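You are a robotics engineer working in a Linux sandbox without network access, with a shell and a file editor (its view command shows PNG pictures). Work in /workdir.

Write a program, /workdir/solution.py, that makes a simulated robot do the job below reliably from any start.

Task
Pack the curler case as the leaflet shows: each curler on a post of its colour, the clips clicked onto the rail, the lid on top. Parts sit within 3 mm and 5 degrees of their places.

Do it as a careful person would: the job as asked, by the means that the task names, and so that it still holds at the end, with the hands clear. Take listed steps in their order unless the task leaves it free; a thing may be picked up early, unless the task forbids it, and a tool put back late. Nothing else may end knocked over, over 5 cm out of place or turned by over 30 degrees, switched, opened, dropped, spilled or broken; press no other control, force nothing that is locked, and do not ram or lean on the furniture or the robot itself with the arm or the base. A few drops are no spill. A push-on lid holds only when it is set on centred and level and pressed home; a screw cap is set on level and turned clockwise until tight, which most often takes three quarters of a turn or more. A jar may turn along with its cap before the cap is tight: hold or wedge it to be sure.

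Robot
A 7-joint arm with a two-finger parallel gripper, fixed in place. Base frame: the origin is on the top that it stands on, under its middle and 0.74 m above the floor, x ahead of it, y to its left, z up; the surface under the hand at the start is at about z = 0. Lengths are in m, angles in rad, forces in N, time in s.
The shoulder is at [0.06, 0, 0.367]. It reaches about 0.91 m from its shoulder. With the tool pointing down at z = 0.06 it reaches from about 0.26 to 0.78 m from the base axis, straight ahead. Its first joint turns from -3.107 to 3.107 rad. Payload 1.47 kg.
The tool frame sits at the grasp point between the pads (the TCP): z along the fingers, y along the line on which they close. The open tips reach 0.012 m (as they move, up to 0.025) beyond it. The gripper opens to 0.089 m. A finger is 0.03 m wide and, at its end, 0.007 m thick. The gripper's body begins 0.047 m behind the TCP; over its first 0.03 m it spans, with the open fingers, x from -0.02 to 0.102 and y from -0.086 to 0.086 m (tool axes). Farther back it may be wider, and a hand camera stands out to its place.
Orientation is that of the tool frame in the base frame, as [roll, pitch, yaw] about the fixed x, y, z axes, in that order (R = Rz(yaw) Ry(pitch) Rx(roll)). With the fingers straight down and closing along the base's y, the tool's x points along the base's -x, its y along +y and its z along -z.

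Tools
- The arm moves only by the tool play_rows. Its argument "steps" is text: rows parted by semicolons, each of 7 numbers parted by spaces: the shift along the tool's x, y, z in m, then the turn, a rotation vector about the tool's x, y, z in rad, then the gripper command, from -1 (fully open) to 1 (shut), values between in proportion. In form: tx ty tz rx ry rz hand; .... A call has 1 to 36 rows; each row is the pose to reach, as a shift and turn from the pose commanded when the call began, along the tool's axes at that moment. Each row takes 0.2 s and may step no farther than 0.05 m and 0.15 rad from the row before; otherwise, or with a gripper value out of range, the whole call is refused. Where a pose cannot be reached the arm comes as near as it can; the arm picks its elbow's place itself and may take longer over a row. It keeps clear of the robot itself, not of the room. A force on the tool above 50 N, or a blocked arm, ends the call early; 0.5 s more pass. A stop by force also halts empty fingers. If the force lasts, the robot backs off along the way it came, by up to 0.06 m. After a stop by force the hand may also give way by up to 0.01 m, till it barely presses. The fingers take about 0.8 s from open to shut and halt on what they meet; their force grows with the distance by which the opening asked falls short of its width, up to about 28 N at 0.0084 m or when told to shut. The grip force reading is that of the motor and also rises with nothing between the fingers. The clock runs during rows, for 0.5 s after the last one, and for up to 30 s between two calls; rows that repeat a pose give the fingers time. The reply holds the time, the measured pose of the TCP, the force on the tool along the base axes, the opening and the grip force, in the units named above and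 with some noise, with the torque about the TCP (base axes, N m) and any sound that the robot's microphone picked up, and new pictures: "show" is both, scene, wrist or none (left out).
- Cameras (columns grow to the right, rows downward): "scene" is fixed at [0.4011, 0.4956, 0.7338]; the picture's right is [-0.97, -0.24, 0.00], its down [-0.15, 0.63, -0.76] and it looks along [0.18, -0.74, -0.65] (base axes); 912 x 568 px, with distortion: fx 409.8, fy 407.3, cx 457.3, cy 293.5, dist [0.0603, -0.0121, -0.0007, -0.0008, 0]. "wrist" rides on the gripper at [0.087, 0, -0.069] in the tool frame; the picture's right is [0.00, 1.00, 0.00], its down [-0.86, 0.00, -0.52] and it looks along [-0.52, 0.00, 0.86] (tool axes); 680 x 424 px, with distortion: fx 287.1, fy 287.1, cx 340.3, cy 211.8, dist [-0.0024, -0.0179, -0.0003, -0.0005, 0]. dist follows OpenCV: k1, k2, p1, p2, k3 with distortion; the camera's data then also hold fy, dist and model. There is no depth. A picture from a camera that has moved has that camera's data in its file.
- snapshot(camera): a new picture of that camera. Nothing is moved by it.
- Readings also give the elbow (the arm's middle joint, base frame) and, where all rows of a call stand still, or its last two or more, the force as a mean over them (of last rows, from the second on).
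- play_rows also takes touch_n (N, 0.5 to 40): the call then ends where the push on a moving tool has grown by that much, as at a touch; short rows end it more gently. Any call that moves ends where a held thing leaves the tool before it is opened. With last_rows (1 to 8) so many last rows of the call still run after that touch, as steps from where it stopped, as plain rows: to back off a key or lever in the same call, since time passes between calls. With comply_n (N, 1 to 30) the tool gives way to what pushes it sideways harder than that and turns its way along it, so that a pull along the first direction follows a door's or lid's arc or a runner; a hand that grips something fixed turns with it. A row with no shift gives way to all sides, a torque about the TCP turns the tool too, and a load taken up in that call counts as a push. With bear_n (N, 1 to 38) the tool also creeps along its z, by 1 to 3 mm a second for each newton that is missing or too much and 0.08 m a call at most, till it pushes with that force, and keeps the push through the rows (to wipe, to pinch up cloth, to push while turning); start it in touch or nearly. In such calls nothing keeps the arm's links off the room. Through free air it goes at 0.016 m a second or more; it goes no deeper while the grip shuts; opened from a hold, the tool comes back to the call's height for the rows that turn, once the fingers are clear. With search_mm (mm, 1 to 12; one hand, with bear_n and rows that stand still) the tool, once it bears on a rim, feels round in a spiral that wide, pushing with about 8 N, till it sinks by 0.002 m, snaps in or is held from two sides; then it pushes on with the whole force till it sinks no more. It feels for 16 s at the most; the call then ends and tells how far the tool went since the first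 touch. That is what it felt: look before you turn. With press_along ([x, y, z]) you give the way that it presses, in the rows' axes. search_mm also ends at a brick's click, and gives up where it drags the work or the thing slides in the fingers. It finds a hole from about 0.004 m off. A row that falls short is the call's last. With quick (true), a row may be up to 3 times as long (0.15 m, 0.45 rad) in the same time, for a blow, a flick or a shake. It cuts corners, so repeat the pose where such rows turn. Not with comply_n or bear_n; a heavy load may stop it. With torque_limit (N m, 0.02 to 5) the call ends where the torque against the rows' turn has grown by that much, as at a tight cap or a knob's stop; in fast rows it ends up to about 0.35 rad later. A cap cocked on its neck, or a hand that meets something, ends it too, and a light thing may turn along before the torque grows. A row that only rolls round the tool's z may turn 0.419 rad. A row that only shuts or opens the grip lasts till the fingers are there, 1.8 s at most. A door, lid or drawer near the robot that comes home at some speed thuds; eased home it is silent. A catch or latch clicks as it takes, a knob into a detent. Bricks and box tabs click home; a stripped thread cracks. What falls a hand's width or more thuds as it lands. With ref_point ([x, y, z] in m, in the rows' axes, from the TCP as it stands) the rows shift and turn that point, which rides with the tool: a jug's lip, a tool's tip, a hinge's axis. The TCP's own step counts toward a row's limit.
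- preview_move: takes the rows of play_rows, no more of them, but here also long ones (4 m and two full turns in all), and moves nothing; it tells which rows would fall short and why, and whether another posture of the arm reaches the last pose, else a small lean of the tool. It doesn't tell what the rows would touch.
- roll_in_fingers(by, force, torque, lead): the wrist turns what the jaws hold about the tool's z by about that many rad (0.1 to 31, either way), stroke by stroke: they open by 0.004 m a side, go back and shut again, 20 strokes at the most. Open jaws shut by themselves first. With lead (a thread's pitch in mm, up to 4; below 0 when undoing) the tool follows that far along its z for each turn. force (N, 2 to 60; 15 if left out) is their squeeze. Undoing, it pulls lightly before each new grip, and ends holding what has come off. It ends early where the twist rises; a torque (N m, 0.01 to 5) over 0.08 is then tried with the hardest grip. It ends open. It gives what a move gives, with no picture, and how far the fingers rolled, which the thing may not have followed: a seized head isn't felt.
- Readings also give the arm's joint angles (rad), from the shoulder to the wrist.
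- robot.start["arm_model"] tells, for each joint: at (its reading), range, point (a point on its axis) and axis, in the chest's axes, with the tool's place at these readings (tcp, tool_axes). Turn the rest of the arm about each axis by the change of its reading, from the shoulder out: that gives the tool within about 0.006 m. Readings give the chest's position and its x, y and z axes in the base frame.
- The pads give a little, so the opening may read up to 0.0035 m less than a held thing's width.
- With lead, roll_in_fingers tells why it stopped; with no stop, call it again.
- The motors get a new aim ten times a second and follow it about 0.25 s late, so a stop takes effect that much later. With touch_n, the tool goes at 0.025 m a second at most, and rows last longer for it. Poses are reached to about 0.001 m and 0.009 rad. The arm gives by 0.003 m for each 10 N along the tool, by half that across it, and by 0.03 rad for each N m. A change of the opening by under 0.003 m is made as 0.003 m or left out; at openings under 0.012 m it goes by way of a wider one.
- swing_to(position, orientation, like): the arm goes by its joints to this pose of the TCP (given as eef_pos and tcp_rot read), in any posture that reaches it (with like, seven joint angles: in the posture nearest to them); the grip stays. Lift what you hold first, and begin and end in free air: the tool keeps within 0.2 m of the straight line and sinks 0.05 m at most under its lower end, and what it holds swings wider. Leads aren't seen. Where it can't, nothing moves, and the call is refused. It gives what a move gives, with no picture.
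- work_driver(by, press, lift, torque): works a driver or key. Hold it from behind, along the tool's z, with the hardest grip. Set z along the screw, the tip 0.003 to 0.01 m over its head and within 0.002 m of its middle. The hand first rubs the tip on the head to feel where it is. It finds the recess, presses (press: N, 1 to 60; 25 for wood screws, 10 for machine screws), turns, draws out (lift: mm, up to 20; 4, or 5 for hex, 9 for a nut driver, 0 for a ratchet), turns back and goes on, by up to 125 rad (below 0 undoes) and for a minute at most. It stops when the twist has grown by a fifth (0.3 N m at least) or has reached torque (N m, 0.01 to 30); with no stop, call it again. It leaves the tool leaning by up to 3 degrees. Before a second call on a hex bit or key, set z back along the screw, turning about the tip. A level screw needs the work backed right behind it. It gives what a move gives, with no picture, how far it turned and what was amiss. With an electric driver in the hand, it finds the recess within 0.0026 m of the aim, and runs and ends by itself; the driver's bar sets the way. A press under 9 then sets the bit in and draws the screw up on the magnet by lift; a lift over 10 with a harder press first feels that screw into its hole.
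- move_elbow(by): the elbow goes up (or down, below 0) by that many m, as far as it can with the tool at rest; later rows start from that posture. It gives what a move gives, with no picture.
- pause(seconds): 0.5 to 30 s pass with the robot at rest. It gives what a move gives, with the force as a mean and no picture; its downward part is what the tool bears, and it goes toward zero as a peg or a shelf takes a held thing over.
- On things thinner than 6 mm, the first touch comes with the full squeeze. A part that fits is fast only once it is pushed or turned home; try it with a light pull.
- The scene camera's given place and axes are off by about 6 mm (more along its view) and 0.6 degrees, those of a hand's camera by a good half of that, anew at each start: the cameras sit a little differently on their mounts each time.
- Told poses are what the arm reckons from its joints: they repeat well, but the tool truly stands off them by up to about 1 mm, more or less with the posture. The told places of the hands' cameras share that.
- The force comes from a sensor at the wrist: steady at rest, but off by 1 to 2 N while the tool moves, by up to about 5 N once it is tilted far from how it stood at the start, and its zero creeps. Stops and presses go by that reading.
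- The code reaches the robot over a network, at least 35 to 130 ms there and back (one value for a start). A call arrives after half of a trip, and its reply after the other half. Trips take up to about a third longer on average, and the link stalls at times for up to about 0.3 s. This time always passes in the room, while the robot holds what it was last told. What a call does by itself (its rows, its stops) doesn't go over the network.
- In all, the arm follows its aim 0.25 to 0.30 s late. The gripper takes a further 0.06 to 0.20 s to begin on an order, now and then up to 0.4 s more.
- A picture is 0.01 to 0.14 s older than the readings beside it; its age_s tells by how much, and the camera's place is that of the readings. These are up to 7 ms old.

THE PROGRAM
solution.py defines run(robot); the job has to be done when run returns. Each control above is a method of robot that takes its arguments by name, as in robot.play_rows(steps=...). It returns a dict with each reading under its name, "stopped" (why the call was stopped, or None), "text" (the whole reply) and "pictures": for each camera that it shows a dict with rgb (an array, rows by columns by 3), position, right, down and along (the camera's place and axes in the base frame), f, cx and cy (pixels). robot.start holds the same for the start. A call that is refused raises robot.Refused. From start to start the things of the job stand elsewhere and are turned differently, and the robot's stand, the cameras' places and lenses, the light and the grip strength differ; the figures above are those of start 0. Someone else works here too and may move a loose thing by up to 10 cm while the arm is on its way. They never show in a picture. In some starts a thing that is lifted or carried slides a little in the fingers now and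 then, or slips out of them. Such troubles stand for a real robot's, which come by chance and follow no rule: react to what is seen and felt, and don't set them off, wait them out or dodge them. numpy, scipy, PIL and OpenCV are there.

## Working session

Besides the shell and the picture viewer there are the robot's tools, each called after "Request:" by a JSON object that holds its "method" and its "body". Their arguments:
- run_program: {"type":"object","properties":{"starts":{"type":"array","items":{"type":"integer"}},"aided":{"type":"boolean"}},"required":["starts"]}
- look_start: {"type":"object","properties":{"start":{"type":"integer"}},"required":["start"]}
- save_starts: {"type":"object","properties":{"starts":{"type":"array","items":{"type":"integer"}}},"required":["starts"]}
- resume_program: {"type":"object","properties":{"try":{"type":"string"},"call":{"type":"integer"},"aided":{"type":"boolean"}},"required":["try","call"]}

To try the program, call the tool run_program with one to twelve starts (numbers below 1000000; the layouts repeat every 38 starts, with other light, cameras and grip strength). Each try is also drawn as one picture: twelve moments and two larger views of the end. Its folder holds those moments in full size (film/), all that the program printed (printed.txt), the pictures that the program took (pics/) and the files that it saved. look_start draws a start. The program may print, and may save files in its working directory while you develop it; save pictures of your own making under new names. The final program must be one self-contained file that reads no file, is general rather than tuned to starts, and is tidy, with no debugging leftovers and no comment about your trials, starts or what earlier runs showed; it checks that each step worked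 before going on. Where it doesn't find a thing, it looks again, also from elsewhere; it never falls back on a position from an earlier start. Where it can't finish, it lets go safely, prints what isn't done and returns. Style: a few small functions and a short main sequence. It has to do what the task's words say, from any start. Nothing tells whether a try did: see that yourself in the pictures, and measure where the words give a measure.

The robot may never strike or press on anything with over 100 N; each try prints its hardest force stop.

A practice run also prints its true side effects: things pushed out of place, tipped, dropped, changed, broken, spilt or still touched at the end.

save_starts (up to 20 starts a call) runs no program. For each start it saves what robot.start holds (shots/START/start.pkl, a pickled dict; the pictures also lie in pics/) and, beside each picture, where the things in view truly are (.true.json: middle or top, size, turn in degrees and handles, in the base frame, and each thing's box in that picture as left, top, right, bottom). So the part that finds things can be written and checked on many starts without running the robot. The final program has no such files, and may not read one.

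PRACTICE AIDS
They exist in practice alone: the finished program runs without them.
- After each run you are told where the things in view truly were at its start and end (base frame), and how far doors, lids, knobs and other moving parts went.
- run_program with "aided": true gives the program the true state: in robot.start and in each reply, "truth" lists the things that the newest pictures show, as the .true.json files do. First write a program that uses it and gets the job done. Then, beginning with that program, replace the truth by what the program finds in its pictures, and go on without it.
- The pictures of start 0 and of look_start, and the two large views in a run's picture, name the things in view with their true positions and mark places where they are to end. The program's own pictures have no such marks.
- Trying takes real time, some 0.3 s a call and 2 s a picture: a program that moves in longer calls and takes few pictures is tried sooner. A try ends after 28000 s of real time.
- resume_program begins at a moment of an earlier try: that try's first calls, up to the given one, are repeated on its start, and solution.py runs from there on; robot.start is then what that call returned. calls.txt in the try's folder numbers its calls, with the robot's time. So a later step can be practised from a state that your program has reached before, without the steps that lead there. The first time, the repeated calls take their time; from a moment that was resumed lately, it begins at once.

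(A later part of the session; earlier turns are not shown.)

```bash
cd /workdir; cat dev/src/2_see.py
```

```text
# ---------------------------------------------------------------- seeing

COARSE_STEPS, FINE_STEPS = (0.006, 0.003), (0.002, 0.001, 0.0005, 0.00025)
FLAT, FREE = (0, 1, 5), range(6)
TURNS = [pose(0, 0, 0, *turn) for turn in Rotation.random(60, random_state=0).as_rotvec()]
QUARTER_TURNS = [pose(0, 0, 0, *turn) for turn in Rotation.create_group("O").as_rotvec()]


class View:
    """A picture of the hand's camera, sorted into the parts' colours."""

    def __init__(self, picture, mount):
        self.K = np.array([[picture["f"], 0, picture["cx"]],
                           [0, picture.get("fy", picture["f"]), picture["cy"]], [0, 0, 1]])
        self.told = np.eye(4)
        self.told[:3] = np.c_[picture["right"], picture["down"], picture["along"], picture["position"]]
        self.remount(mount)
        rgb = cv2.undistort(np.ascontiguousarray(picture["rgb"]), self.K, np.array(picture.get("dist", [0.0] * 5)))
        rgb = cv2.GaussianBlur(rgb.astype(np.float32), (0, 0), 0.8)
        hue = cv2.cvtColor(rgb / 255, cv2.COLOR_RGB2HSV)[..., 0]
        value, self.paleness = rgb.max(2), rgb.min(2)
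        saturation = (value - self.paleness) / (value + 15)
        self.strength = {name: ((hue > low) & (hue < high) & (value > 30)) * saturation / least
                         for name, (low, high, least) in HUES.items()}
        self.masks = {name: strength > 1 for name, strength in self.strength.items()}
        self.masks["pink"] = binary_fill_holes(self.masks["pink"])      # takes in the clips' steel pins
        self.white = (saturation < 0.2) & (value > 185)
        coloured = cv2.dilate(np.uint8(np.any(list(self.masks.values()), axis=0)), np.ones((3, 3))) > 0
        self.hidden = coloured | self.white | (value < 48)              # where something else may be in front
        self.size = np.array(hue.shape[::-1])

    def remount(self, mount):
        self.camera = self.told @ mount
        self.matrix = self.K @ inv(self.camera)[:3]

    def project(self, points):
        p = np.asarray(points) @ self.matrix[:, :3].T + self.matrix[:, 3]
        return p[..., :2] / np.maximum(p[..., 2:], 0.01)

    def at_height(self, pixels, z):
        rays = np.insert(np.array(pixels, float), 2, 1, axis=-1) @ (self.camera[:3, :3] @ inv(self.K)).T
        return self.camera[:3, 3] + rays * (z - self.camera[2, 3]) / np.minimum(rays[..., 2:], -0.05)

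    def outline(self, bodies, grow=0):
        """The pixels that these convex bodies cover."""
        canvas = np.zeros(self.size[::-1], np.uint8)
        for body in bodies:
            cv2.fillConvexPoly(canvas, cv2.convexHull(self.project(body).round().astype(np.int32)), 1)
        return cv2.dilate(canvas, np.ones((2 * grow + 1,) * 2)) > 0


def blobs(mask, least):
    """Middles of the mask's patches."""
    _, _, stats, middles = cv2.connectedComponentsWithStats(mask.astype(np.uint8))
    return middles[1:][stats[1:, 4] >= least]


def spot_case(view):
    """The case's rough pose from the pattern of coloured rings round its posts, or None."""
    seen = {name: view.at_height(blobs(view.strength[name] > 0.65, 8), FLOOR_HEIGHT + BOARD_HEIGHT)
            for name in RING_RADII}
    best, most = None, 6
    for orange, purple in product(seen["orange"], seen["purple"]):
        across, middle = purple - orange, (purple + orange) / 2
        if abs(norm(across) - 0.096) < 0.014 and len(seen["teal"]):
            for _, post in POSTS[:3]:
                case = pose(*middle, rz=np.arctan2(-across[0], across[1])) @ pose(-post[0, 3])
                errors = np.array([norm(seen[kind.colour] - (case @ T)[:3, 3], axis=1).min() for kind, T in POSTS])
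                votes = np.clip(1 - (errors / 0.02) ** 2, 0, 1).sum()
                if votes > most:
                    best, most = case, votes
    return best


def find_ring(view, colour, T):
    """The pixel in the middle of the ring near pose T, from its edge on the bright floor; or None."""
    step, half, radius = 0.00025, 100, RING_RADII[colour]
    to_world = T @ np.array([[step, 0, -half * step], [0, step, -half * step], [0, 0, 0], [0, 0, 1]])
    paleness, strength = (cv2.warpPerspective(layer, view.matrix @ to_world, (2 * half,) * 2,
                                              flags=cv2.INTER_LINEAR | cv2.WARP_INVERSE_MAP)
                          for layer in (view.paleness, view.strength[colour]))
    coloured = cv2.dilate(np.uint8(strength > 0.65), np.ones((11, 11)))
    slopes = np.gradient(cv2.GaussianBlur(paleness, (0, 0), 2))
    offsets = np.mgrid[-60:61, -60:61] + 1e-6
    distance = np.hypot(*offsets)
    circle = np.exp(-(distance - radius / step) ** 2)
    edge = sum(cv2.filter2D(slope * coloured, -1, offset / distance * circle / circle.sum())
               for slope, offset in zip(slopes, offsets))
    _, peak, _, centre = cv2.minMaxLoc(edge)
    return view.project((to_world @ np.r_[centre, 1])[:3]) if peak > 2 else None


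def calibrate(views, case):
    """The camera's true mount and the case's pose, such that the rings agree in all views."""
    def unpack(x):
        return pose(*x[:6]), case @ pose(*x[6:9], rz=x[9])

    def misfit(x):
        mount, moved = unpack(x)
        for view in views:
            view.remount(mount)
        errors = [view.project((moved @ T)[:3, 3]) - pixel for view, T, pixel in rings]
        return np.r_[np.ravel(errors), x[:3] / 0.004, x[3:6] / 0.004]

    x = np.zeros(10)
    for _ in range(2):
        rings = [(view, T, find_ring(view, kind.colour, unpack(x)[1] @ T)) for view in views for kind, T in POSTS]
        rings = [ring for ring in rings if ring[2] is not None]
        if len(rings) < 3 * len(views):
            raise Trouble("too few of the case's rings are seen")
        x = least_squares(misfit, x, loss="soft_l1", x_scale=0.001).x
    if np.median(abs(misfit(x))) > 1.5:
        raise Trouble("the views of the case disagree")
    return unpack(x)


class Match:
    """Tells how well a thing of one colour explains the views."""

    def __init__(self, colour, views, known=(), screens=()):
        """known: convex bodies of that colour which are accounted for; screens: bodies that may hide a thing."""
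        self.votes, self.face_votes = {}, {}
        for view in views:
            self.votes[view] = np.where(view.hidden | view.outline(screens), -0.25, -1.0)
            self.votes[view][view.masks[colour]] = 1 - view.outline(known, 3)[view.masks[colour]]
            self.face_votes[view] = view.white * 0.5 - view.masks[colour]

    def tally(self, thing):
        """The votes of all pixels that it would cover."""
        corners, votes = thing.coloured, [[]]
        faces = [apply(thing.pose, face) for face in thing.kind.faces]
        normals = [np.cross(face[1] - face[0], face[2] - face[0]) for face in faces]
        for view in self.votes:
            uv = view.project(corners)
            low = np.clip(uv.min(0), 0, view.size).astype(int)
            high = np.clip(uv.max(0) + 2, 0, view.size).astype(int)
            if (high <= low).any():
                continue
            canvas = np.zeros((high - low)[::-1], np.uint8)
            for piece in np.split(np.int32((uv - low) * 16), np.cumsum([len(p) for p in thing.kind.pieces])[:-1]):
                cv2.fillConvexPoly(canvas, cv2.convexHull(piece), 1, shift=4)
            for face, normal in zip(faces, normals):
                if normal @ (view.camera[:3, 3] - face[0]) > 0:
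                    cv2.fillConvexPoly(canvas, np.int32((view.project(face) - low) * 16), 2, shift=4)
            window = slice(low[1], high[1]), slice(low[0], high[0])
            votes += [self.votes[view][window][canvas == 1], self.face_votes[view][window][canvas == 2]]
        return np.concatenate(votes)

    def score(self, thing):
        return self.tally(thing).sum()

    def fits(self, thing):
        votes = self.tally(thing)
        return (votes > 0).sum() > max(0.15 * len(votes), 3.5 * (votes == -1).sum(), 150)

    def refine(self, thing, freedoms, steps, frame=None):
        """Climb to the best pose nearby. Freedoms: 0 to 2 shift, 3 to 5 turn; in a frame, or about its middle."""
        best, lever = self.score(thing), 0.35 * norm(np.ptp(thing.coloured, axis=0))
        for step in steps:
            for _ in range(8):
                before = best
                for i, sign in product(freedoms, (1, -1)):
                    change = pose(*np.eye(6)[i] * sign * (step if i < 3 else step / lever))
                    trial = thing.moved(change, pose(*thing.middle) if frame is None else frame)
                    score = self.score(trial)
                    if score > best:
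                        thing, best = trial, score
                if best == before:
                    break
        return thing

    def best_of(self, things, count, freedoms, steps):
        likeliest = sorted(things, key=self.score)[-count:]
        return max((self.refine(thing, freedoms, steps) for thing in likeliest), key=self.score)

    def resting(self, kind, rest, view, pixel, z):
        """The likeliest pose, at this pixel, of a part that rests on the board in this way."""
        things = [laid(kind, pose(rz=i * pi / 6) @ rest, z) for i in range(12)]
        things = [thing.moved(pose(*view.at_height(pixel, thing.middle[2]) - thing.middle)) for thing in things]
        thing = self.best_of(things, 3, FLAT, COARSE_STEPS)
        twins = [thing.moved(pose(rz=i * pi / 2), pose(*thing.middle)) for i in range(4)]
        return self.best_of(twins, 4, FLAT, (0.003, 0.0015, 0.0007))

    def propped(self, kind, view, pixel, z):
        """The likeliest pose, at this pixel, of a part that may lie anyhow; the lid keeps its handle up."""
        turns = [pose(rz=i * pi / 6) for i in range(6)] if kind is LID else TURNS
        things = [thing.moved(pose(*view.at_height(pixel, z + height) - thing.middle))
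                  for thing in (Thing(kind, turn) for turn in turns[:12]) for height in np.arange(0, 0.17, 0.008)]
        thing = self.best_of(things, 3, FREE, COARSE_STEPS)
        for turns in () if kind is LID else (TURNS, QUARTER_TURNS, QUARTER_TURNS):
            axes = pose(*thing.middle - thing.pose[:3, 3]) @ thing.pose
            things = [self.refine(thing.moved(turn, axes), (0, 1, 2), (0.005,)) for turn in turns]
            thing = self.best_of([thing, *things], 10, FREE, (0.004, 0.002))
            for turn in TURNS[:4]:
                thing = self.refine(thing, FREE, (0.0015,), pose(*thing.middle) @ turn @ pose(0.02))
        return self.refine(thing, FREE, FINE_STEPS)

    def explain(self, kinds, view, pixel, z):
        """The likeliest thing at this pixel: one that rests on the board, unless another is clearly better."""
        thing = max((self.resting(kind, rest, view, pixel, z) for kind in kinds for rest in kind.rests),
                    key=lambda thing: self.score(thing) * (1.03 if thing.upright else 1))
        bar = self.score(thing) * (1.3 if thing.kind is LID else 1.12)
        if self.fits(thing) and self.score(self.refine(thing, FREE, (0.003, 0.0015))) < bar:
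            return thing
        propped = max((self.propped(kind, view, pixel, z) for kind in kinds), key=self.score)
        return propped if self.score(propped) > bar else thing

    def thickest_patch(self, case, margin):
        """Half the width, the view and the pixel of the thickest patch near the board that is not accounted for."""
        patches = [(0, None, None)]
        for view, votes in self.votes.items():
            pixels = np.argwhere(votes > 0)[:, ::-1]
            points = view.at_height(pixels, case[2, 3])
            depth = apply(inv(view.camera), points)[:, 2]
            size = cv2.distanceTransform(np.uint8(votes > 0), cv2.DIST_L2, 3)[votes > 0]
            size *= near_board(case, points, margin) & (size * depth / view.K[0, 0] > 0.004)
            if size.any():
                patches.append((size.max(), view, pixels[size.argmax()]))
        return max(patches, key=lambda patch: patch[0])

    def account_for(self, view, covered):
        self.votes[view][covered & (self.votes[view] > 0)] = 0


class Scene:
    """What is known of the table: the case, the parts packed in it and the loose ones."""

    def __init__(self, case):
        self.case, self.packed, self.loose, self.just_surveyed = case, [], [], False
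        self.failed = []        # tool poses of moves that went wrong
        self.board_z, self.yaw = case[2, 3] - FLOOR_HEIGHT, np.arctan2(case[1, 0], case[0, 0])

    def open_slots(self):
        slots = [(kind, self.case @ T) for kind, T in SLOTS]
        return [(kind, T) for kind, T in slots
                if not any(t.kind is kind and norm(t.pose[:3, 3] - T[:3, 3]) < 0.01 for t in self.packed)]

    def fills_slot(self, thing, within):
        return any(kind is thing.kind and abs(thing.pose[:3, 3] - T[:3, 3]).max() < within for kind, T in self.open_slots())

    def forget(self, thing):
        (self.loose if thing in self.loose else self.packed).remove(thing)

    def in_tray(self, thing):
        return (abs(apply(inv(self.case), thing.middle)[:2]) < TRAY_HALF).all()

    def missing(self, kind):
        return sum(k is kind for k, _ in SLOTS) - sum(thing.kind is kind for thing in self.packed + self.loose)

    def match(self, colour, views, but=None, screens=None):
        others = [thing for thing in self.packed + self.loose if thing is not but]
        known = [thing.coloured for thing in others if thing.kind.colour == colour]
        known += [apply(self.case @ T, disc(RING_RADII[colour], 0)) for kind, T in POSTS if kind.colour == colour]
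        if screens is None:
            screens = [apply(self.case, body) for body in CASE_BODIES] + [t.body for t in others if t.kind is LID]
        return Match(colour, views, known, screens)

    def scan(self, views):
        """Add the parts that these views show to the loose ones."""
        for colour in HUES:
            match = self.match(colour, views)
            for _ in range(10):
                kinds = [kind for kind in KINDS if kind.colour == colour and self.missing(kind) > 0]
                size, view, pixel = match.thickest_patch(self.case, 0.07)
                if not (kinds and size):
                    break
                thing = match.explain(kinds, view, pixel, self.board_z)
                if match.fits(thing) and near_board(self.case, thing.middle, 0.06):
                    self.loose.append(thing)
                    for each in views:
                        match.account_for(each, each.outline([thing.coloured], 3))
                match.account_for(view, np.hypot(*(np.indices(view.size[::-1]).T - pixel[::-1]).T) < 2 * size)

    def recheck(self, thing, view):
        """The loose thing as this view shows it; it and its neighbours must be where they were."""
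        match = self.match(thing.kind.colour, [view], but=thing)
        round_from_above = thing.upright and thing.kind.faces
        seen = match.refine(thing, (0, 1) if round_from_above else FLAT, FINE_STEPS)
        shift, turn = norm(seen.middle - thing.middle), norm(numbers(seen.pose @ inv(thing.pose))[3:])
        if not match.fits(seen) or shift > 0.006 or turn > 0.2:
            raise Trouble(f"the {thing.kind.name} is no longer where it was")
        for colour in HUES if not self.just_surveyed else ():
            size, _, pixel = self.match(colour, [view]).thickest_patch(self.case, 0)
            if size and norm(view.at_height(pixel, thing.middle[2]) - thing.middle) < 0.13:
                raise Trouble(f"something {colour} has turned up near the {thing.kind.name}")
        return seen

    def shows(self, thing, views):
        """Whether the views show a packed thing in its place."""
        match = self.match(thing.kind.colour, views, but=thing)
        seen = match.refine(thing, (0, 1, 2) if len(views) > 1 else (0, 1), FINE_STEPS)
        return match.fits(seen) and abs(seen.middle - thing.middle).max() < 0.003
```

```bash
cd /workdir; cat dev/src/3_arm.py dev/src/4_plan.py
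```

```text
# ---------------------------------------------------------------- the arm

def heading(T):
    """Where the tool's x would point if the tool were set straight down."""
    return np.arctan2(T[..., 1, 0] + T[..., 0, 1], T[..., 0, 0] - T[..., 1, 1])


def split(T):
    """Bearing from the shoulder, distance, height, the tool's turn from that bearing, and its lean (2)."""
    x, y, z = T[:3, 3] - SHOULDER
    bearing = np.arctan2(y, x)
    turn = wrap(heading(T) - bearing)
    return np.r_[bearing, np.hypot(x, y), z, turn, numbers(pose(rz=-bearing) @ T @ DOWN @ pose(rz=-turn))[3:5]]


def join(bearing, distance, z, turn, lean_x=0.0, lean_y=0.0):
    return pose(*SHOULDER, rz=bearing) @ pose(distance, 0, z, lean_x, lean_y) @ pose(rz=turn) @ DOWN


def solve_joints(model, poses):
    """Joint angles, with the elbow upright, for many tool poses; NaN where there are none."""
    poses, free = np.array(poses), [0, 1, 3, 4, 5, 6]
    joints = np.tile([0, 0.3, 0, 1.9, 0, 1.0, 0], (len(poses), 1))
    joints[:, 0] = np.arctan2(poses[:, 1, 3], poses[:, 0, 3] - SHOULDER[0])
    joints[:, 6] = wrap(joints[:, 0] - heading(poses))
    for _ in range(25):
        turn, shift, axes, pivots = Rotation.identity(len(poses)), np.array([SHOULDER * (0, 0, 1)]), [], []
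        for angle, axis, point in zip((joints - model["at"]).T, model["axis"], model["point"]):
            axes.append(turn.apply(axis))
            pivots.append(shift + turn.apply(point))
            turn = turn * Rotation.from_rotvec(np.outer(angle, axis))
            shift = pivots[-1] - turn.apply(point)
        tcp = shift + turn.apply(model["tcp"])
        turn = turn * Rotation.from_matrix(np.transpose(model["tool_axes"]))
        error = np.c_[poses[:, :3, 3] - tcp, 0.3 * (Rotation.from_matrix(poses[:, :3, :3]) * turn.inv()).as_rotvec()]
        J = np.stack([np.c_[np.cross(axes[i], tcp - pivots[i]), 0.3 * axes[i]] for i in free], axis=1)
        step = np.linalg.solve(J @ J.transpose(0, 2, 1) + 1e-4 * np.eye(6), J @ error[..., None])[..., 0]
        joints[:, free] += np.clip(step, -0.3, 0.3)
    joints[norm(error, axis=1) > 0.001] = np.nan
    return joints


def strain(model, poses):
    """A cost that grows as these tool poses bring joints near limits or singularities; inf beyond them."""
    joints = solve_joints(model, poses)
    spare = np.minimum(joints - JOINT_LIMITS[:, 0], JOINT_LIMITS[:, 1] - joints)
    return np.where((spare > 0).all(1), (np.clip(1 - spare / 0.3, 0, 1) ** 2).sum(1), np.inf)


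def hand_points(opening):
    """Points on the outside of the fingers, the gripper, its camera and the wrist, in the tool's frame."""
    fingers = [box(np.linspace(-0.015, 0.015, 5), np.array([-1, 1]) * (opening / 2 + out), [tip_depth(opening) - up])
               for out, up in ((0, 0), (0.007, 0), (0.011, 0.015), (0.011, 0.027), (0.017, 0.042), (0.035, 0.060))]
    body = box((-0.022, 0.022), np.linspace(-1, 1, 7) * (opening / 2 + 0.042), (-0.043, -0.077))
    camera = box((0.05, 0.07, 0.088, 0.106), (-0.024, 0, 0.024), (-0.058, -0.09))
    back = box((-0.04, -0.058), (-0.025, 0, 0.025), (-0.072, -0.098, -0.125))
    wrist = [disc(0.04 - z / 12, z, 10) for z in (-0.12, -0.15, -0.18, -0.24, -0.3)]
    return np.concatenate([*fingers, body, camera, back, *wrist])


class Hand:
    """Moves the tool, works its jaws and takes its pictures."""

    def __init__(self, robot):
        self.robot, self.model, self.mount, self.opening = robot, robot.start["arm_model"], np.eye(4), WIDE_OPEN
        self.snaps = 0
        self.read(robot.start)
        self.aim = self.tool

    def read(self, reply):
        self.reply = reply
        self.snaps += "snap" in reply["text"] or "click" in reply["text"]
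        self.tool = pose(*reply["eef_pos"], *Rotation.from_euler("xyz", reply["tcp_rot"]).as_rotvec())

    def call(self, control, **arguments):
        try:
            self.read(control(**arguments))
        except self.robot.Refused as refusal:
            raise Trouble(f"the robot refused a move: {refusal}") from refusal

    def play(self, poses, **options):
        """One call with a row for each pose. Tells why it was stopped, if it was."""
        command = np.clip(1 - 2 * self.opening / WIDE_OPEN, -1, 1)
        rows = (np.r_[numbers(inv(self.aim) @ T), command] for T in poses)
        self.call(self.robot.play_rows, steps=";".join(" ".join(f"{v:.5f}" for v in row) for row in rows), **options)
        miss = numbers(inv(poses[-1]) @ self.tool)
        followed = not self.reply["stopped"] and "bear_n" not in options and norm(miss[:3]) < 0.003
        self.aim = poses[-1] @ pose(*miss / 2) if followed else self.tool
        return self.reply["stopped"]

    def glide(self, target, pace=0.03, **options):
        """Go to a pose by rows. Tells why that was stopped, if it was."""
        start, end = split(self.aim), split(target)
        bearing, _, _, turn, *lean = abs(end - start)
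        way = norm(target[:3, 3] - self.aim[:3, 3])
        angle = np.hypot(bearing + turn, norm(lean))
        if way < 0.0007 and angle < 0.01:
            return None
        count = int(max(way / pace, angle / 0.12)) + 1
        path = [join(*row) for row in np.linspace(start, end, count + 1)[1:]] + [target] * 2
        for first in range(0, len(path), 22):
            if self.play(path[first:first + 22], **options):
                return self.reply["stopped"]
        return None

    def is_at(self, target):
        miss = numbers(inv(target) @ self.tool)
        return norm(miss[:3]) < 0.005 and norm(miss[3:]) < 0.04

    def move(self, target, **options):
        stopped = self.glide(target, **options)
        if stopped or not self.is_at(target):
            raise Trouble(stopped or "the arm fell short")

    def swing(self, target):
        """Go to a pose by the joints, which also sets the elbow upright."""
        joints = solve_joints(self.model, [target])[0]
        if np.isnan(joints).any():
            raise Trouble("a pose is out of reach")
        self.call(self.robot.swing_to, position=target[:3, 3].tolist(), like=joints.tolist(),
                  orientation=Rotation.from_matrix(target[:3, :3]).as_euler("xyz").tolist())
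        self.aim = self.tool

    def travel(self, target):
        """Go to a pose in free air, and arrive with the elbow upright if that can be done."""
        stopped = self.glide(target)
        if stopped:
            raise Trouble(stopped)
        if not self.is_at(target) or abs(self.reply["joint angles"][2]) > 0.35:
            with suppress(Trouble):
                self.swing(pose(z=0.04) @ target)
            self.move(target)

    def bear(self, force, seconds, **options):
        """Push straight down with this force; unless told otherwise, give way sideways."""
        self.play([self.aim] * round(seconds / 0.2), bear_n=force, press_along=(-self.aim[2, :3]).tolist(),
                  **(options or {"comply_n": 2}))

    def set_jaws(self, opening):
        self.opening = opening
        self.play([self.aim])

    @property
    def holding(self):
        return self.opening == 0 and self.reply["finger_gap"] > 0.008

    def look(self):
        return View(self.robot.snapshot(camera="wrist")["pictures"]["wrist"], self.mount)


# ---------------------------------------------------------------- planning

@dataclass
class Move:
    cost: float
    thing: Thing
    start: np.ndarray       # its pose, turned to suit the grip
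    grip: Grip
    goal: np.ndarray


def columns(bodies):
    """Convex bodies filled up from below: the faces and the bounds of each."""
    bodies = [np.r_[body, body * (1, 1, 0) - (0, 0, 1)] for body in bodies]
    return [(np.unique(ConvexHull(body).equations.round(6), axis=0), body.min(0), body.max(0)) for body in bodies]


def clearance(poses, points, obstacles, most=0.02):
    """For each pose, how near these points of it come to the obstacles, up to the most that matters."""
    placed = (np.array(poses) @ np.insert(points, 3, 1, axis=1).T).transpose(1, 0, 2).reshape(4, -1)
    room = np.full(placed.shape[1], most)
    for faces, low, high in obstacles:
        near = np.flatnonzero(placed[2] < high[2] + most)
        for axis in (0, 1):
            near = near[abs(placed[axis, near] - (low + high)[axis] / 2) < (high - low)[axis] / 2 + most]
        room[near] = np.minimum(room[near], (faces @ placed[:, near]).max(0))
    return room.reshape(len(poses), -1).min(1)


class Planner:
    """Chooses tool poses that the arm reaches and that keep the hand clear of all but the given things."""

    def __init__(self, hand, scene, but=()):
        self.model, self.scene = hand.model, scene
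        on_board = [apply(scene.case, body) for body in CASE_BODIES]
        on_board += [solid for thing in scene.packed + scene.loose if thing not in but for solid in thing.solids]
        self.on_board = columns(on_board)
        self.obstacles = self.on_board + columns([apply(scene.case, body) for body in SURROUNDINGS] + STAND)
        self.travel_z = max(scene.board_z + 0.1, *(body[:, 2].max() for body in on_board)) + 0.015

    def above(self, T, points):
        """This pose, raised till these points of it pass over everything."""
        return pose(z=max(0, self.travel_z - apply(T, points)[:, 2].min())) @ T

    def costs(self, poses, opening, lowest=np.inf, most_roll=0.15):
        """The cost of bringing the tool down to each pose, with a load that reaches so low; inf where it cannot be."""
        points, roll = hand_points(opening), abs(poses[:, 2, 1])
        costs = np.where((poses[:, 2, 2] < -0.4) & (roll < most_roll), 10 * roll, np.inf)
        for good in np.array_split(np.flatnonzero(costs < np.inf), len(poses) // 10000 + 1):
            room = clearance(poses[good], points, self.obstacles) if len(good) else np.empty(0)
            costs[good] += np.where(room > 0.001, 2 * np.exp(-room / 0.004), np.inf)
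        good = costs < np.inf
        if good.any():
            low, high = poses[good], poses[good]
            lowest = np.minimum(np.broadcast_to(lowest, len(poses))[good], (low[:, 2, :3] @ points.T).min(1) + low[:, 2, 3])
            high[:, 2, 3] += np.maximum(0, self.travel_z - lowest)
            costs[good] += strain(self.model, np.r_[low, high]).reshape(2, -1).max(0)
            for T in self.scene.failed:
                costs[good] += 2 * ((abs(low - T) * (1, 1, 1, 10)).max((1, 2)) < 0.1)
        return costs

    def grip_costs(self, kind, grips, poses, most_roll=0.15):
        """For each grip and pose of a part, the least cost over the part's like turns, and the pose so turned."""
        turns = np.array([pose(rz=2 * pi * i / kind.symmetry) for i in range(kind.symmetry)])
        turned = np.array(poses)[:, None] @ turns
        lowest = np.repeat([apply(T, kind.body)[:, 2].min() for T in poses], len(turns))
        costs = np.zeros((len(grips), len(poses), len(turns))) + [[[grip.cost / 2]] for grip in grips]
        for width in {grip.width for grip in grips}:
            rows = [i for i, grip in enumerate(grips) if grip.width == width]
            tools = np.array([turned @ grips[i].tool for i in rows])
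            costs[rows] += self.costs(tools.reshape(-1, 4, 4), width + JAW_ROOM, np.tile(lowest, len(rows)),
                                      most_roll).reshape(tools.shape[:3])
        return costs.min(2), turned[np.arange(len(poses)), costs.argmin(2)]

    def picks(self, thing, grips):
        """The cheapest ways to grip the thing, a few for each direction of the tool: cost, grip and turned pose."""
        costs, starts = self.grip_costs(thing.kind, grips, [thing.pose], most_roll=0.6)
        by_direction = defaultdict(list)
        for i in np.argsort(costs[:, 0]):
            if costs[i, 0] < np.inf:
                by_direction[tuple(grips[i].tool[:3, :3].round(2).flat)].append((costs[i, 0], grips[i], starts[i, 0]))
        return [pick for picks in by_direction.values() for pick in picks[:2]]

    def best_move(self, thing, picks, goals, later=0.0):
        """The cheapest way to take the thing to one of the goals, each with some later cost; or None."""
        if not (picks and goals):
            return None
        costs, ends = self.grip_costs(thing.kind, [grip for _, grip, _ in picks], goals)
        costs = costs + later + [[cost] for cost, _, _ in picks]
        i, j = np.unravel_index(costs.argmin(), costs.shape)
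        return Move(costs[i, j], thing, picks[i][2], picks[i][1], ends[i, j]) if costs[i, j] < np.inf else None

    def free_places(self, kind, rests, yaws, shun):
        """Poses of a part on the roomiest spots of the board, away from the things to shun."""
        spots = box(np.linspace(-0.31, 0.31, 32), np.linspace(-0.125, 0.125, 11), [-FLOOR_HEIGHT])
        room, spots, places = (BOARD_HALF - abs(spots[:, :2])).min(1), apply(self.scene.case, spots), []
        room = np.minimum(room, clearance([pose(*spot) for spot in spots], [(0, 0, 0)], self.on_board, most=0.15))
        for thing in shun:
            room[norm(spots - thing.middle, axis=1) < 0.13] = 0
        while room.max() > max(0.033, kind.body[:, 1].max() + 0.012):
            spot = spots[room.argmax()]
            room[norm(spots - spot, axis=1) < 0.075] = 0
            things = [laid(kind, pose(rz=yaw) @ rest, spot[2]) for rest, yaw in product(rests, yaws)]
            places += [pose(*(spot - thing.middle)[:2]) @ thing.pose for thing in things]
        return [T for T in places if clearance([T], kind.body, self.on_board) > 0.008]

    def clear_away(self, thing, shun=()):
        """A way to stand the thing on a free spot or, failing that, to lay it where it can be stood up from."""
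        kind, yaws = thing.kind, self.scene.yaw + np.arange(16) * pi / 8
        picks = self.picks(thing, kind.grips)
        standing = self.free_places(kind, [pose()], yaws[:max(1, 16 // kind.symmetry)], shun)
        lying = self.free_places(kind, [T for T in kind.rests if abs(T[2, 2]) < 0.5], yaws, shun)
        move = self.best_move(thing, picks, standing)
        if move or not (picks and standing and lying):
            return move
        grips = [grip for grip in kind.grips if grip.main]
        stand = self.grip_costs(kind, grips, standing)[0].min(1, keepdims=True)
        later = np.minimum((self.grip_costs(kind, grips, lying)[0] + stand).min(0), 20)
        return self.best_move(thing, picks, lying, later)

    def view_pose(self, point, distance, heading, pitch):
        """A pose that aims the tool at the point, as nearly as it can from this direction."""
        changes = box(np.arange(-6, 7) * pi / 6, radians([0, -12, 12, -24, 24]), [0])
        poses = np.array([self.above(pose(*point, rz=heading + turn) @ DOWN @ pose(ry=pitch + tip) @ pose(z=-distance),
                                     hand_points(WIDE_OPEN)) for turn, tip, _ in changes])
        costs = self.costs(poses, WIDE_OPEN) + abs(changes) @ (2, 3, 0)
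        if costs.min() == np.inf:
            raise Trouble("no view of that place is in reach")
        return poses[costs.argmin()]


def make_room(hand, scene, thing):
    """A move of one of the fewest neighbours that keep the jaws from the thing, or None."""
    movable = [t for t in scene.loose + scene.packed if t is not thing and (t in scene.loose or t.kind is not CLIP)]
    near = sorted(movable, key=lambda t: norm(t.body - thing.middle, axis=1).min())[:6]
    for count in (1, 2, 3, 4, 6):
        for group in combinations(near, min(count, len(near))):
            if Planner(hand, scene, [thing, *group]).picks(thing, thing.kind.grips):
                for other in group:
                    move = Planner(hand, scene, [other]).clear_away(other, shun=[thing])
                    if move:
                        return move
    return None


def choose_move(hand, scene, kind, slot):
    """Pack a part if one can be packed; else move one that has fallen, is awkward to reach or is in the way."""
    things = list(filter(scene.in_tray, scene.loose)) or [thing for thing in scene.loose if thing.kind is kind]
    if not things:
        raise Trouble(f"no {kind.name} is to be seen")
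    planners = {thing: Planner(hand, scene, [thing]) for thing in things}
    grips = [grip for grip in kind.grips if grip.packs]
    moves = [planners[t].best_move(t, planners[t].picks(t, grips), [slot]) for t in things if t.kind is kind and t.upright]
    if any(moves):
        return min(filter(None, moves), key=lambda move: move.cost)
    for move in chain((planners[t].clear_away(t) for t in things), (make_room(hand, scene, t) for t in things)):
        if move:
            return move
    raise Trouble(f"the {things[0].kind.name} cannot be gripped where it lies")
```

```bash
cd /workdir; cat dev/src/5_job.py dev/src/dbg.py; cat dev/build.sh; cat dev/lib.py
```

```text
# ---------------------------------------------------------------- the job

TOUCH, PULL, PATIENCE = 6, 4.5, 8
SURVEY_STATIONS = [[(x * side, 0, side * pi / 2) for side in (1, -1) for x in (-0.22, 0, 0.22)],
                   [(x * side, 0.13 * side, side * pi / 2) for side in (1, -1) for x in (-0.33, -0.11, 0.11, 0.33)]]


def look_at(hand, scene, point, distance, yaw, pitch=0.0):
    hand.travel(Planner(hand, scene).view_pose(point, distance, yaw, pitch))
    return hand.look()


def look_round(hand, scene, point, distance=0.12, pitches=(0.0,)):
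    """Close views of a point from three sides."""
    bearing = split(pose(*point))[0]
    turns = np.array([-1.75, 0, 1.75]) * (-1 if split(hand.aim)[3] > 0 else 1)
    return [look_at(hand, scene, point, distance, bearing + turn, pitch if turn else -pitch)
            for turn, pitch in product(turns, pitches)]


def find_case(hand):
    """Sweep the table for the case, then measure its pose and the camera's mount from close by."""
    hand.glide(pose(z=max(0, 0.38 - hand.tool[2, 3])) @ hand.aim)
    for distance, bearing in product((0.40, 0.52, 0.32), (0, -0.7, 0.7, -1.4, 1.4)):
        hand.swing(join(bearing, distance, 0, 0) @ pose(ry=0.4))
        case = spot_case(hand.look())
        if case is not None:
            try:
                views = look_round(hand, Scene(case), apply(case, (-0.018, 0, 0)), 0.135, (0.0, 0.42))
                hand.mount, case = calibrate(views, case)
                return Scene(case)
            except Trouble:
                hand.glide(pose(z=0.2) @ hand.aim)
    raise Trouble("the case is not to be seen")


def survey(hand, scene):
    """Map the loose parts afresh, and look closely at any that has fallen or moved."""
    hand.set_jaws(WIDE_OPEN)
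    before, views = scene.loose, []
    for stations in SURVEY_STATIONS:
        views += [look_at(hand, scene, apply(scene.case, (x, y, -FLOOR_HEIGHT)), 0.25, scene.yaw + turn, 0.2)
                  for x, y, turn in stations]
        scene.loose = []
        scene.scan(views)
        if not any(scene.missing(kind) for kind in KINDS):
            break
    for thing in list(scene.loose):
        if not thing.upright or before and min(norm(old.middle - thing.middle) for old in before) > 0.005:
            views = look_round(hand, scene, thing.middle)
            scene.loose.remove(thing)
            scene.scan(views)
    for thing in list(scene.loose):
        if thing.kind is not CLIP and scene.fills_slot(thing, 0.0025):
            scene.loose.remove(thing)
            scene.packed.append(thing)
    scene.just_surveyed = True


def backed_off(T, height):
    """The tool's pose so much higher, on a line that keeps a part between the jaws."""
    way = np.array([0, 0, 1]) - T[2, 1] * T[:3, 1]
    return pose(*way * height / way[2]) @ T


def pick_up(hand, scene, planner, move):
    """Come down on the thing, checking on the way that it is still there, and grip it. Gives its pose in the hand."""
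    thing, grip, to_start = move.thing, move.grip, inv(move.thing.pose) @ move.start
    points = hand_points(grip.width + JAW_ROOM)
    hand.set_jaws(grip.width + JAW_ROOM)
    hand.travel(planner.above(move.start @ grip.tool, points))
    over = thing.body[:, 2].max() + 0.01 - apply(move.start @ grip.tool, points)[:, 2].min()
    for _ in range(2):
        seen = scene.recheck(thing, hand.look())
        pick = seen.pose @ to_start @ grip.tool
        hand.move(backed_off(pick, over), touch_n=TOUCH)
    hand.move(pick, touch_n=TOUCH)
    hand.set_jaws(0)
    if abs(hand.reply["finger_gap"] - grip.width) > 0.004:
        raise Trouble(f"the jaws did not close on the {thing.kind.name} as they should")
    centred = numbers(inv(hand.tool) @ pick) * (1, 0, 1, 0, 1, 0)
    return pose(*centred) @ inv(grip.tool)


def comes_loose(hand):
    """Whether what is held follows a light pull."""
    stopped = hand.glide(backed_off(hand.aim, 0.008), pace=0.002, touch_n=PULL)
    if not hand.holding:
        raise Trouble("the part slipped from the jaws")
    return not stopped


def check_hold(hand, scene, thing, held):
    """The thing's pose in the hand, allowing for any slide or swing that a picture shows."""
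    if not hand.holding:
        raise Trouble(f"the {thing.kind.name} slipped from the jaws")
    view, seen = hand.look(), Thing(thing.kind, hand.tool @ held)
    match = scene.match(thing.kind.colour, [view], but=thing, screens=[seen.coloured])
    pads = pose(*apply(hand.tool, (0, 0, 0.01)), rz=heading(hand.tool))
    for freedoms, gain in (((2,), 1.03), ((2, 4), 1.08)):
        slid = match.refine(seen, freedoms, FINE_STEPS, pads)
        if match.score(slid) > gain * match.score(seen):
            seen = slid
    if not match.fits(seen):
        raise Trouble(f"the {thing.kind.name} is askew in the jaws")
    return inv(hand.tool) @ seen.pose


def seat(hand, scene, move, held):
    """Ease the held part into its place in the case, feeling for it if it catches, and press it home."""
    def short():
        return (hand.tool @ held)[2, 3] - move.goal[2, 3]

    kind, snaps = move.thing.kind, hand.snaps
    for feel in (False, True):
        if feel:
            hand.bear(9, 1, search_mm=5)
        hand.bear(9, min(7, 2 + short() / 0.016))
        if short() > 0.0025 or not hand.holding:
            held = check_hold(hand, scene, move.thing, held)
        if short() < 0.0035:
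            break
    else:
        raise Trouble(f"the {kind.name} does not go in")
    for force in kind.presses:
        if hand.snaps == snaps and hand.holding:
            hand.bear(force, 1.2)
    if kind is CLIP and hand.snaps == snaps:
        hand.bear(1, 1.2)
        if comes_loose(hand):
            raise Trouble("the clip did not click")


def deliver(hand, scene, planner, move, held):
    """Take the held thing to its goal. If that fails while it is held, put it back where it came from."""
    def over(T):
        return planner.above(T, np.r_[hand_points(move.grip.width), apply(held, kind.body)])

    def lower(goal, height):
        hand.travel(over(goal @ inv(held)))
        hand.glide(pose(z=height) @ goal @ inv(held), touch_n=TOUCH)

    def set_down(goal):
        lower(goal, 0.005)
        hand.bear(3, 1.6)

    kind = move.thing.kind
    try:
        hand.move(over(hand.aim), pace=0.015)
        hand.travel(over(move.goal @ inv(held)))
        held = check_hold(hand, scene, move.thing, held)
        if scene.fills_slot(Thing(kind, move.goal), 0.001):
            lower(move.goal, kind.entry)
            seat(hand, scene, move, held)
        else:
            set_down(move.goal)
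    except Trouble:
        if hand.holding:
            hand.bear(1, 1.2)
            hand.glide(over(hand.aim), pace=0.015)
            set_down(move.start)
        raise


def let_go(hand, planner):
    """Take the load off, open the jaws and rise clear."""
    if hand.holding:
        hand.bear(1, 1.2, comply_n=1.5)
        hand.set_jaws(hand.reply["finger_gap"] + JAW_ROOM)
    hand.glide(backed_off(hand.aim, 0.03), pace=0.01)
    hand.glide(planner.above(hand.aim, hand_points(hand.opening)))


def carry_out(hand, scene, move):
    """Make a move. Gives the thing as it is left: one that is fast stays where it is."""
    planner = Planner(hand, scene, [move.thing])
    try:
        held = pick_up(hand, scene, planner, move)
        if not comes_loose(hand):
            return move.thing
        deliver(hand, scene, planner, move, held)
        return Thing(move.thing.kind, move.goal)
    except Trouble:
        scene.failed += [move.start @ move.grip.tool, move.goal @ move.grip.tool]
        raise
    finally:
        scene.forget(move.thing)
        scene.just_surveyed = False
        let_go(hand, planner)


def confirm(hand, scene, things, views):
    """Strike off the packed things that are not seen in their places, even at a closer look."""
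    for thing in things:
        if not (views and scene.shows(thing, views) or scene.shows(thing, look_round(hand, scene, thing.middle))):
            scene.packed.remove(thing)
            raise Trouble(f"a {thing.kind.name} is not in its place")


def take_step(hand, scene):
    """Make one move toward filling the next open slot, and check it."""
    kind, slot = scene.open_slots()[0]
    if kind is LID and not any(map(scene.in_tray, scene.loose)):
        curlers = [thing for thing in scene.packed if thing.kind is not CLIP]
        confirm(hand, scene, curlers, look_round(hand, scene, scene.case[:3, 3], 0.18))
    thing = carry_out(hand, scene, choose_move(hand, scene, kind, slot))
    if not scene.fills_slot(thing, 0.006):
        scene.scan(look_round(hand, scene, thing.middle))
        return
    scene.packed.append(thing)
    if thing.kind is not CLIP:      # a clip has been heard or felt to be fast
        confirm(hand, scene, [thing], [] if thing.kind is LID else [hand.look()])


def pack(hand, scene):
    """Fill the slots in their order. After any trouble, look at everything afresh."""
    stale, most_packed, attempts = True, 0, 0
    while scene.open_slots() and attempts < PATIENCE:
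        try:
            if stale:
                survey(hand, scene)
            stale = False
            take_step(hand, scene)
        except Trouble as trouble:
            print(f"Looking again: {trouble}")
            stale = True
        attempts = 0 if len(scene.packed) > most_packed else attempts + 1
        most_packed = max(most_packed, len(scene.packed))


def run(robot):
    hand = Hand(robot)
    try:
        scene = find_case(hand)
    except Trouble as trouble:
        print(f"Nothing is packed: {trouble}")
        return
    pack(hand, scene)
    left = [kind.name for kind, _ in scene.open_slots()]
    print("Not packed: " + ", ".join(left) if left else "The case is packed.")


# ======== debug wrapper
import pickle, time, traceback, sys
np.set_printoptions(suppress=True, linewidth=200)
_L = None; _truth = [None]; _n = [0]; _calls = [0]
def log(*a):
    global _L
    if _L is None: _L = open('log.txt', 'w')
    print(*a, file=_L, flush=True)
def _kind(n): return PURPLE if 'purple' in n else TEAL if 'teal' in n else ORANGE if 'orange' in n else CLIP if 'clip' in n else LID if 'lid' in n else None
def _centre(t):
    b = t.kind.body; return apply(t.pose, (b.min(0) + b.max(0)) / 2)
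def _desc(t):
    T = t.pose; c = _centre(t)
    s = '%-6s %s tilt %.1f yaw %.1f' % (t.kind.name[:6], (c * 1000).round(1), np.degrees(np.arccos(np.clip(T[2, 2], -1, 1))), np.degrees(np.arctan2(T[1, 0], T[0, 0]) if abs(T[2, 2]) > .9 else np.arctan2(T[1, 2], T[0, 2])))
    tr = [x for x in _truth[0] or [] if _kind(x['name']) is t.kind]
    if tr:
        x = min(tr, key=lambda x: norm(c - x['centre']))
        s += '  ERR %s true tilt %s yaw %s' % (((c - x['centre']) * 1000).round(1), x['tilt'], x['yaw'])
    return s
def _patch(owner, name, after):
    g = globals(); f = g[name] if owner is None else getattr(owner, name)
    def w(*a, **k):
        t0 = time.process_time()
        try: r = f(*a, **k)
        except Trouble as e:
            log('!!', name, 'Trouble:', e); raise
        after(r, time.process_time() - t0, *a, **k); return r
    if owner is None: g[name] = w
    else: setattr(owner, name, w)
def _look(self):
    r = self.robot.snapshot(camera="wrist"); _truth[0] = r.get('truth'); _n[0] += 1; _calls[0] += 1; _T[_n[0]] = _truth[0]
    log('  look', _n[0]); v = View(r["pictures"]["wrist"], self.mount); v.n = _n[0]; return v
Hand.look = _look
_STD = ('time', 'eef_pos', 'tcp_rot', 'ft_force', 'moment', 'finger_gap', 'grasp_force', 'joint angles', 'elbow', 'chest position', 'chest axes')
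def _call(r, dt, h, control, **k):
    _calls[0] += 1; R = h.reply; st = k.pop('steps', None)
    extra = [l for l in R['text'].split('\n') if l.split(':')[0] not in _STD and not l.startswith('joints allow')]
    log('    c%d t%.0f' % (_calls[0], R['time']), 'swing' if st is None else 'r%d' % (st.count(';') + 1), {a: b for a, b in k.items() if a.endswith(('_n', 'mm'))} or '', (np.array(R['eef_pos']) * 1000).round(1), 'F', R['ft_force'], 'gap', R['finger_gap'], 'j', np.round(R['joint angles'][2:], 2), ' | '.join(extra))
_patch(Hand, 'call', _call)
_patch(None, 'calibrate', lambda r, dt, *a: log('CAL mount', (numbers(r[0]) * 1000).round(2).tolist(), 'case', (numbers(r[1]) * 1000).round(2).tolist()))
_patch(Scene, 'scan', lambda r, dt, s, v: log('SCAN %.0fs views' % dt, [x.n for x in v], 'missing', [s.missing(k) for k in KINDS], ''.join('\n      ' + _desc(t) for t in s.loose)))
_patch(Scene, 'recheck', lambda r, dt, s, t, v: log('  RECHECK', _desc(r), 'shift %.1f' % (1000 * norm(r.middle - t.middle))))
def _conf(r, dt, s, t, views):
    m = s.match(t.kind.colour, views, but=t); f = m.refine(t, (0, 1, 2) if len(views) > 1 else (0, 1), FINE_STEPS); n, a, ar = m.tally(f)
    log('  SHOWS', r, _desc(t), 'seen', ((f.middle - t.middle) * 1000).round(1), 'q %.2f/%.2f' % (n / max(ar, 1), a / max(ar, 1)))
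_patch(Scene, 'shows', _conf)
def _mv(m, dt, h, s, k, slot):
    d = lambda T: '%s hd %.0f p %.0f r %.0f' % ((T[:3, 3] * 1000).round(0), np.degrees(heading(T)), np.degrees(np.arcsin(T[2, 0])), np.degrees(np.arcsin(T[2, 1])))
    log('MOVE %.0fs #%d cost %.2f w %.0f' % (dt, len(s.packed), m.cost, m.grip.width * 1000), _desc(m.thing), '\n    ', d(m.start @ m.grip.tool), '->', d(m.goal @ m.grip.tool), 'pack' if norm(m.goal[:3, 3] - slot[:3, 3]) < .001 else 'STAND' if m.goal[2, 2] > .9 else 'LAY')
_patch(None, 'choose_move', _mv)
_patch(None, 'check_hold', lambda r, dt, h, s, t, held: log('  HOLD', _desc(Thing(t.kind, h.tool @ r)), 'slide', (numbers(inv(held) @ r) * 1000).round(1)))
_patch(None, 'seat', lambda r, dt, h, s, m, held: log('  SEAT off', (numbers(inv(m.goal) @ h.tool @ held) * 1000).round(1)))
for _f in ('pick_up', 'take_step', 'survey', 'deliver'): _patch(None, _f, lambda *a, **k: None)

_k = [0]
def _keep(name):
    f = globals()[name]
    def w(hand, scene, *a):
        st = dict(case=scene.case, mount=hand.mount, packed=[(t.kind.name, t.pose) for t in scene.packed], loose=[(t.kind.name, t.pose) for t in scene.loose], look=_n[0], tool=hand.tool, failed=list(scene.failed), call=_calls[0])
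        if name == 'check_hold': st.update(thing=(a[0].kind.name, a[0].pose), held=a[1])
        _S.append((name, st)); pickle.dump((_S, _T), open('states.pkl', 'wb'))
        try: return f(hand, scene, *a)
        finally: pickle.dump((_S, _T), open('states.pkl', 'wb'))
    globals()[name] = w
_S = []; _T = {}
for _f in ('check_hold', 'survey', 'take_step'): _keep(_f)
#!/bin/sh
cd /workdir/dev
cat src/[0-9]_*.py > ../solution.py
[ "$1" = dbg ] && cat src/dbg.py >> ../solution.py
[ -n "$2" ] && cat src/$2.py >> ../solution.py
python -c "exec(open('/workdir/solution.py').read())" && wc -l ../solution.py
import pickle,glob,sys,time,os
H=os.path.dirname(os.path.abspath(__file__))
exec(''.join(open(f).read() for f in sorted(glob.glob(H+'/src/[0-9]_*.py'))))
np.set_printoptions(suppress=True,linewidth=170)
def load(f): return pickle.load(open(f'{H}/../runs/{f}.pkl','rb'))
def kind(n): return PURPLE if 'purple' in n else TEAL if 'teal' in n else ORANGE if 'orange' in n else CLIP if 'clip' in n else LID if 'lid' in n else None
def desc(t):
    T=t.pose; c=(t.body.min(0)+t.body.max(0))/2
    return '%-6s %s tilt %3.0f yaw %4.0f low %.4f'%(t.kind.name[:6],(c*1000).round(1),np.degrees(np.arccos(np.clip(T[2,2],-1,1))),np.degrees(np.arctan2(T[1,0],T[0,0]) if abs(T[2,2])>.9 else np.arctan2(T[1,2],T[0,2])),t.body[:,2].min())
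def draw(v,pic,things):
    im=cv2.undistort(np.ascontiguousarray(pic["rgb"]), v.K, np.array(pic['dist']))[...,::-1].copy()
    for t in things:
        for p in t.kind.pieces+list(t.kind.faces):
            cv2.polylines(im,[cv2.convexHull(np.int32(v.project(apply(t.pose,p))*16))],True,(0,255,255),1,cv2.LINE_AA,4)
    return im
def mont(ims,n):
    ims=list(ims)
    while len(ims)%n: ims.append(ims[0]*0)
    cv2.imwrite(H+'/m.png',np.vstack([np.hstack(ims[i:i+n]) for i in range(0,len(ims),n)]))
import json
def picfile(run,n): return sorted(glob.glob(f'{H}/../runs/{run}/pics/*_wrist.png'),key=lambda f:int(os.path.basename(f).split('_')[0]))[n]
def pic(run,n):
    f=picfile(run,n); d=json.load(open(f[:-4]+'.json')); d['rgb']=cv2.imread(f)[...,::-1]; return d

BYNAME={k.name:k for k in KINDS}
def states(run): return pickle.load(open(f'{H}/../runs/{run}/states.pkl','rb'))
def scene_of(st):
    sc=Scene(st['case']); sc.packed=[Thing(BYNAME[n],T) for n,T in st['packed']]; sc.loose=[Thing(BYNAME[n],T) for n,T in st['loose']]; sc.failed=list(st['failed']); return sc
def err(t,truth):
    b=t.kind.body; c=apply(t.pose,(b.min(0)+b.max(0))/2); tr=[x for x in truth if kind(x['name']) is t.kind]
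    if not tr: return '?'
    x=min(tr,key=lambda x:norm(c-x['centre']))
    return 'ERR %s true tilt %s yaw %s'%(((c-x['centre'])*1000).round(1),x['tilt'],x['yaw'])
class FakeHand:
    model=pickle.load(open(H+'/../shots/2/start.pkl','rb'))['arm_model']
def mdesc(m):
    d = lambda T: '%s hd %.0f p %.0f r %.0f' % ((T[:3, 3] * 1000).round(0), np.degrees(heading(T)), np.degrees(np.arcsin(T[2, 0])), np.degrees(np.arcsin(T[2, 1])))
    return 'cost %.2f w %.0f %s at %s | %s -> %s %s'%(m.cost,m.grip.width*1000,m.thing.kind.name[:6],(m.thing.middle*1000).round(),d(m.start@m.grip.tool),d(m.goal@m.grip.tool),'UP' if m.goal[2,2]>.9 else 'LAY')
def play_out(sc,limit=30,verbose=True,until=None):
    """run the planner with perfect execution; returns number of extra moves or None"""
    extra=0
    while sc.open_slots() and limit:
        limit-=1; k,slot=sc.open_slots()[0]; t0=time.time()
        try: m=choose_move(FakeHand,sc,k,slot)
        except Trouble as e:
            if verbose: print('   TROUBLE',e,'%.0fs'%(time.time()-t0))
            return None
        sc.forget(m.thing); t=Thing(m.thing.kind,m.goal); packs=sc.fills_slot(t,.001); (sc.packed if packs else sc.loose).append(t); extra+=not packs
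        if verbose and (not packs or verbose>1): print('  %.0fs'%(time.time()-t0),mdesc(m))
        if until and until(sc): return extra
    return extra if limit else None
```

```bash
cd /workdir/dev; cat t_b.py; cat summ.sh; ls ../runs; sed -i 's|f = m.refine(t, (0, 1, 2) if len(views) > 1 else (0, 1), FINE_STEPS); n, a, ar = m.tally(f)|f = m.refine(t, (0, 1, 2) if len(views) > 1 else (0, 1), FINE_STEPS); vv = m.tally(f); n, a, ar = (vv > 0).sum(), (vv == -1).sum(), len(vv)|' src/dbg.py; time python t_b.py 2>&1 | tail -60
```

```text
from lib import *
def test(run,ns,only=None):
    S,T=states(run); st=[s for n,s in S if s['look']<ns[0]][-1]; sc=scene_of(st); sc.loose=[]
    vs=[View(pic(run,n),st['mount']) for n in ns]; t0=time.time(); sc.scan(vs); print(run,ns,'%.0fs'%(time.time()-t0),[sc.missing(k) for k in KINDS])
    tr=sum((T[n] for n in ns),[])
    for t in sc.loose:
        if not t.upright or t.kind is CLIP and only is None: print('  ',desc(t),err(t,tr))
print([len(k.grips) for k in KINDS])
test('012_start7',[8,9,10,11,12,13])
test('012_start10',[39,40,41,42,43,44],1)
test('012_start10',[39,40,41,42,43,44,45,46,47],1)
test('012_start10',[58,59,60],1)
test('012_start10',[71,72,73],1)
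test('012_start13',[42,43,44],1)
test('012_start13',[48,49,50],1)
#!/bin/sh
# short summary of the logs of runs
cd /workdir/runs
for d in "$@"; do echo "== $d"; grep -n '!!\|stopped\|SHOWS False\|STAND\|LAY\|heard: [^s]\|search_mm\|HOLD.*slide.*[1-9]' $d/log.txt | grep -v 'no way there\|take_step\|!! deliver' | sed 's/mean force: [^|]*//; s/; the commanded pose is now the measured one//; s/ j \[[^]]*\]//' | cut -c1-200; done
003_start0
004_start1
005_start1
006_start1
007_start2
007_start3
007_start4
007_start5
008_start5
009_start12
009_start2
009_start37
009_start5
009_start6
009_start9
010_start2
010_start4
011_start2
011_start4
012_start10
012_start11
012_start13
012_start14
012_start7
012_start8
[729, 701, 669, 194, 7]
012_start7 [8, 9, 10, 11, 12, 13] 8s [0, 0, 0, 0, 0]
   clip   [ 736.8 -272.1   30.3] tilt   0 yaw  134 low 0.0118 ERR [-0.2 -2.1 -0.7] true tilt 0 yaw 135.0
   clip   [ 778.4 -313.3   30.3] tilt   0 yaw  134 low 0.0118 ERR [ 0.4 -2.3 -0.7] true tilt 0 yaw 135.0
   clip   [ 696.6 -231.1   30.3] tilt   0 yaw  130 low 0.0118 ERR [ 0.6 -2.1 -0.7] true tilt 0 yaw 135.0
   clip   [ 656.  -189.5   30.3] tilt   0 yaw  -48 low 0.0118 ERR [ 1.  -1.5 -0.7] true tilt 0 yaw 135.0
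012_start10 [39, 40, 41, 42, 43, 44] 12s [0, 0, 0, 0, 0]
   purple [ 447.6 -189.8   84.8] tilt  38 yaw -155 low 0.0477 ERR [0.6 0.2 1.8] true tilt 39 yaw 82.0
   teal c [463.9 -17.4  26. ] tilt  90 yaw  164 low 0.0110 ERR [-2.1  0.6 -1. ] true tilt 90 yaw -106.0
012_start10 [39, 40, 41, 42, 43, 44, 45, 46, 47] 17s [0, 0, 0, 0, 0]
   purple [ 447.2 -189.4   83.9] tilt  38 yaw -155 low 0.0468 ERR [0.2 0.6 0.9] true tilt 39 yaw 82.0
   teal c [463.9 -17.4  26. ] tilt  90 yaw  163 low 0.0110 ERR [-2.1  0.6 -1. ] true tilt 90 yaw -106.0
012_start10 [58, 59, 60] 10s [0, 1, 0, 0, 0]
   purple [ 447.2 -188.4   82.8] tilt  39 yaw -154 low 0.0458 ERR [ 0.2  1.6 -0.2] true tilt 39 yaw 82.0
   teal c [461.3 -11.2  21.5] tilt  82 yaw  168 low 0.0020 ERR [-4.7  6.8 -5.5] true tilt 90 yaw -106.0
012_start10 [71, 72, 73] 6s [0, 1, 0, 0, 0]
   purple [ 447.1 -188.7   82.4] tilt  38 yaw -155 low 0.0453 ERR [ 0.1  1.3 -0.6] true tilt 39 yaw 82.0
   teal c [463.3 -16.4  26. ] tilt  90 yaw  164 low 0.0110 ERR [-2.7  1.6 -1. ] true tilt 90 yaw -106.0
   orange [231.3  15.9  44. ] tilt 180 yaw  100 low 0.0110 ERR [-5.7  3.9 -1. ] true tilt 0 yaw 135.0
012_start13 [42, 43, 44] 3s [0, 0, 0, 4, 1]
   purple [343.1 106.5  30.3] tilt  90 yaw   66 low 0.0123 ERR [ 1.1 -0.5  0.3] true tilt 90 yaw -23.0
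   teal c [272.1 -99.1  27.3] tilt  90 yaw -116 low 0.0123 ERR [1.1 0.9 0.3] true tilt 90 yaw -27.0
012_start13 [48, 49, 50] 3s [0, 0, 0, 3, 1]
   purple [356.7 -47.2  30.3] tilt  90 yaw   67 low 0.0123 ERR [ 0.7 -0.2  0.3] true tilt 90 yaw -23.0
   teal c [271.8 -99.8  27.3] tilt  90 yaw -118 low 0.0123 ERR [0.8 0.2 0.3] true tilt 90 yaw -27.0
   clip   [ 671.5 -205.4   30.8] tilt 180 yaw  -60 low 0.0123 ERR [ 16.5 -17.4  -0.2] true tilt 0 yaw 135.0
real	1m2.996s
user	1m0.911s
sys	0m0.734s
```

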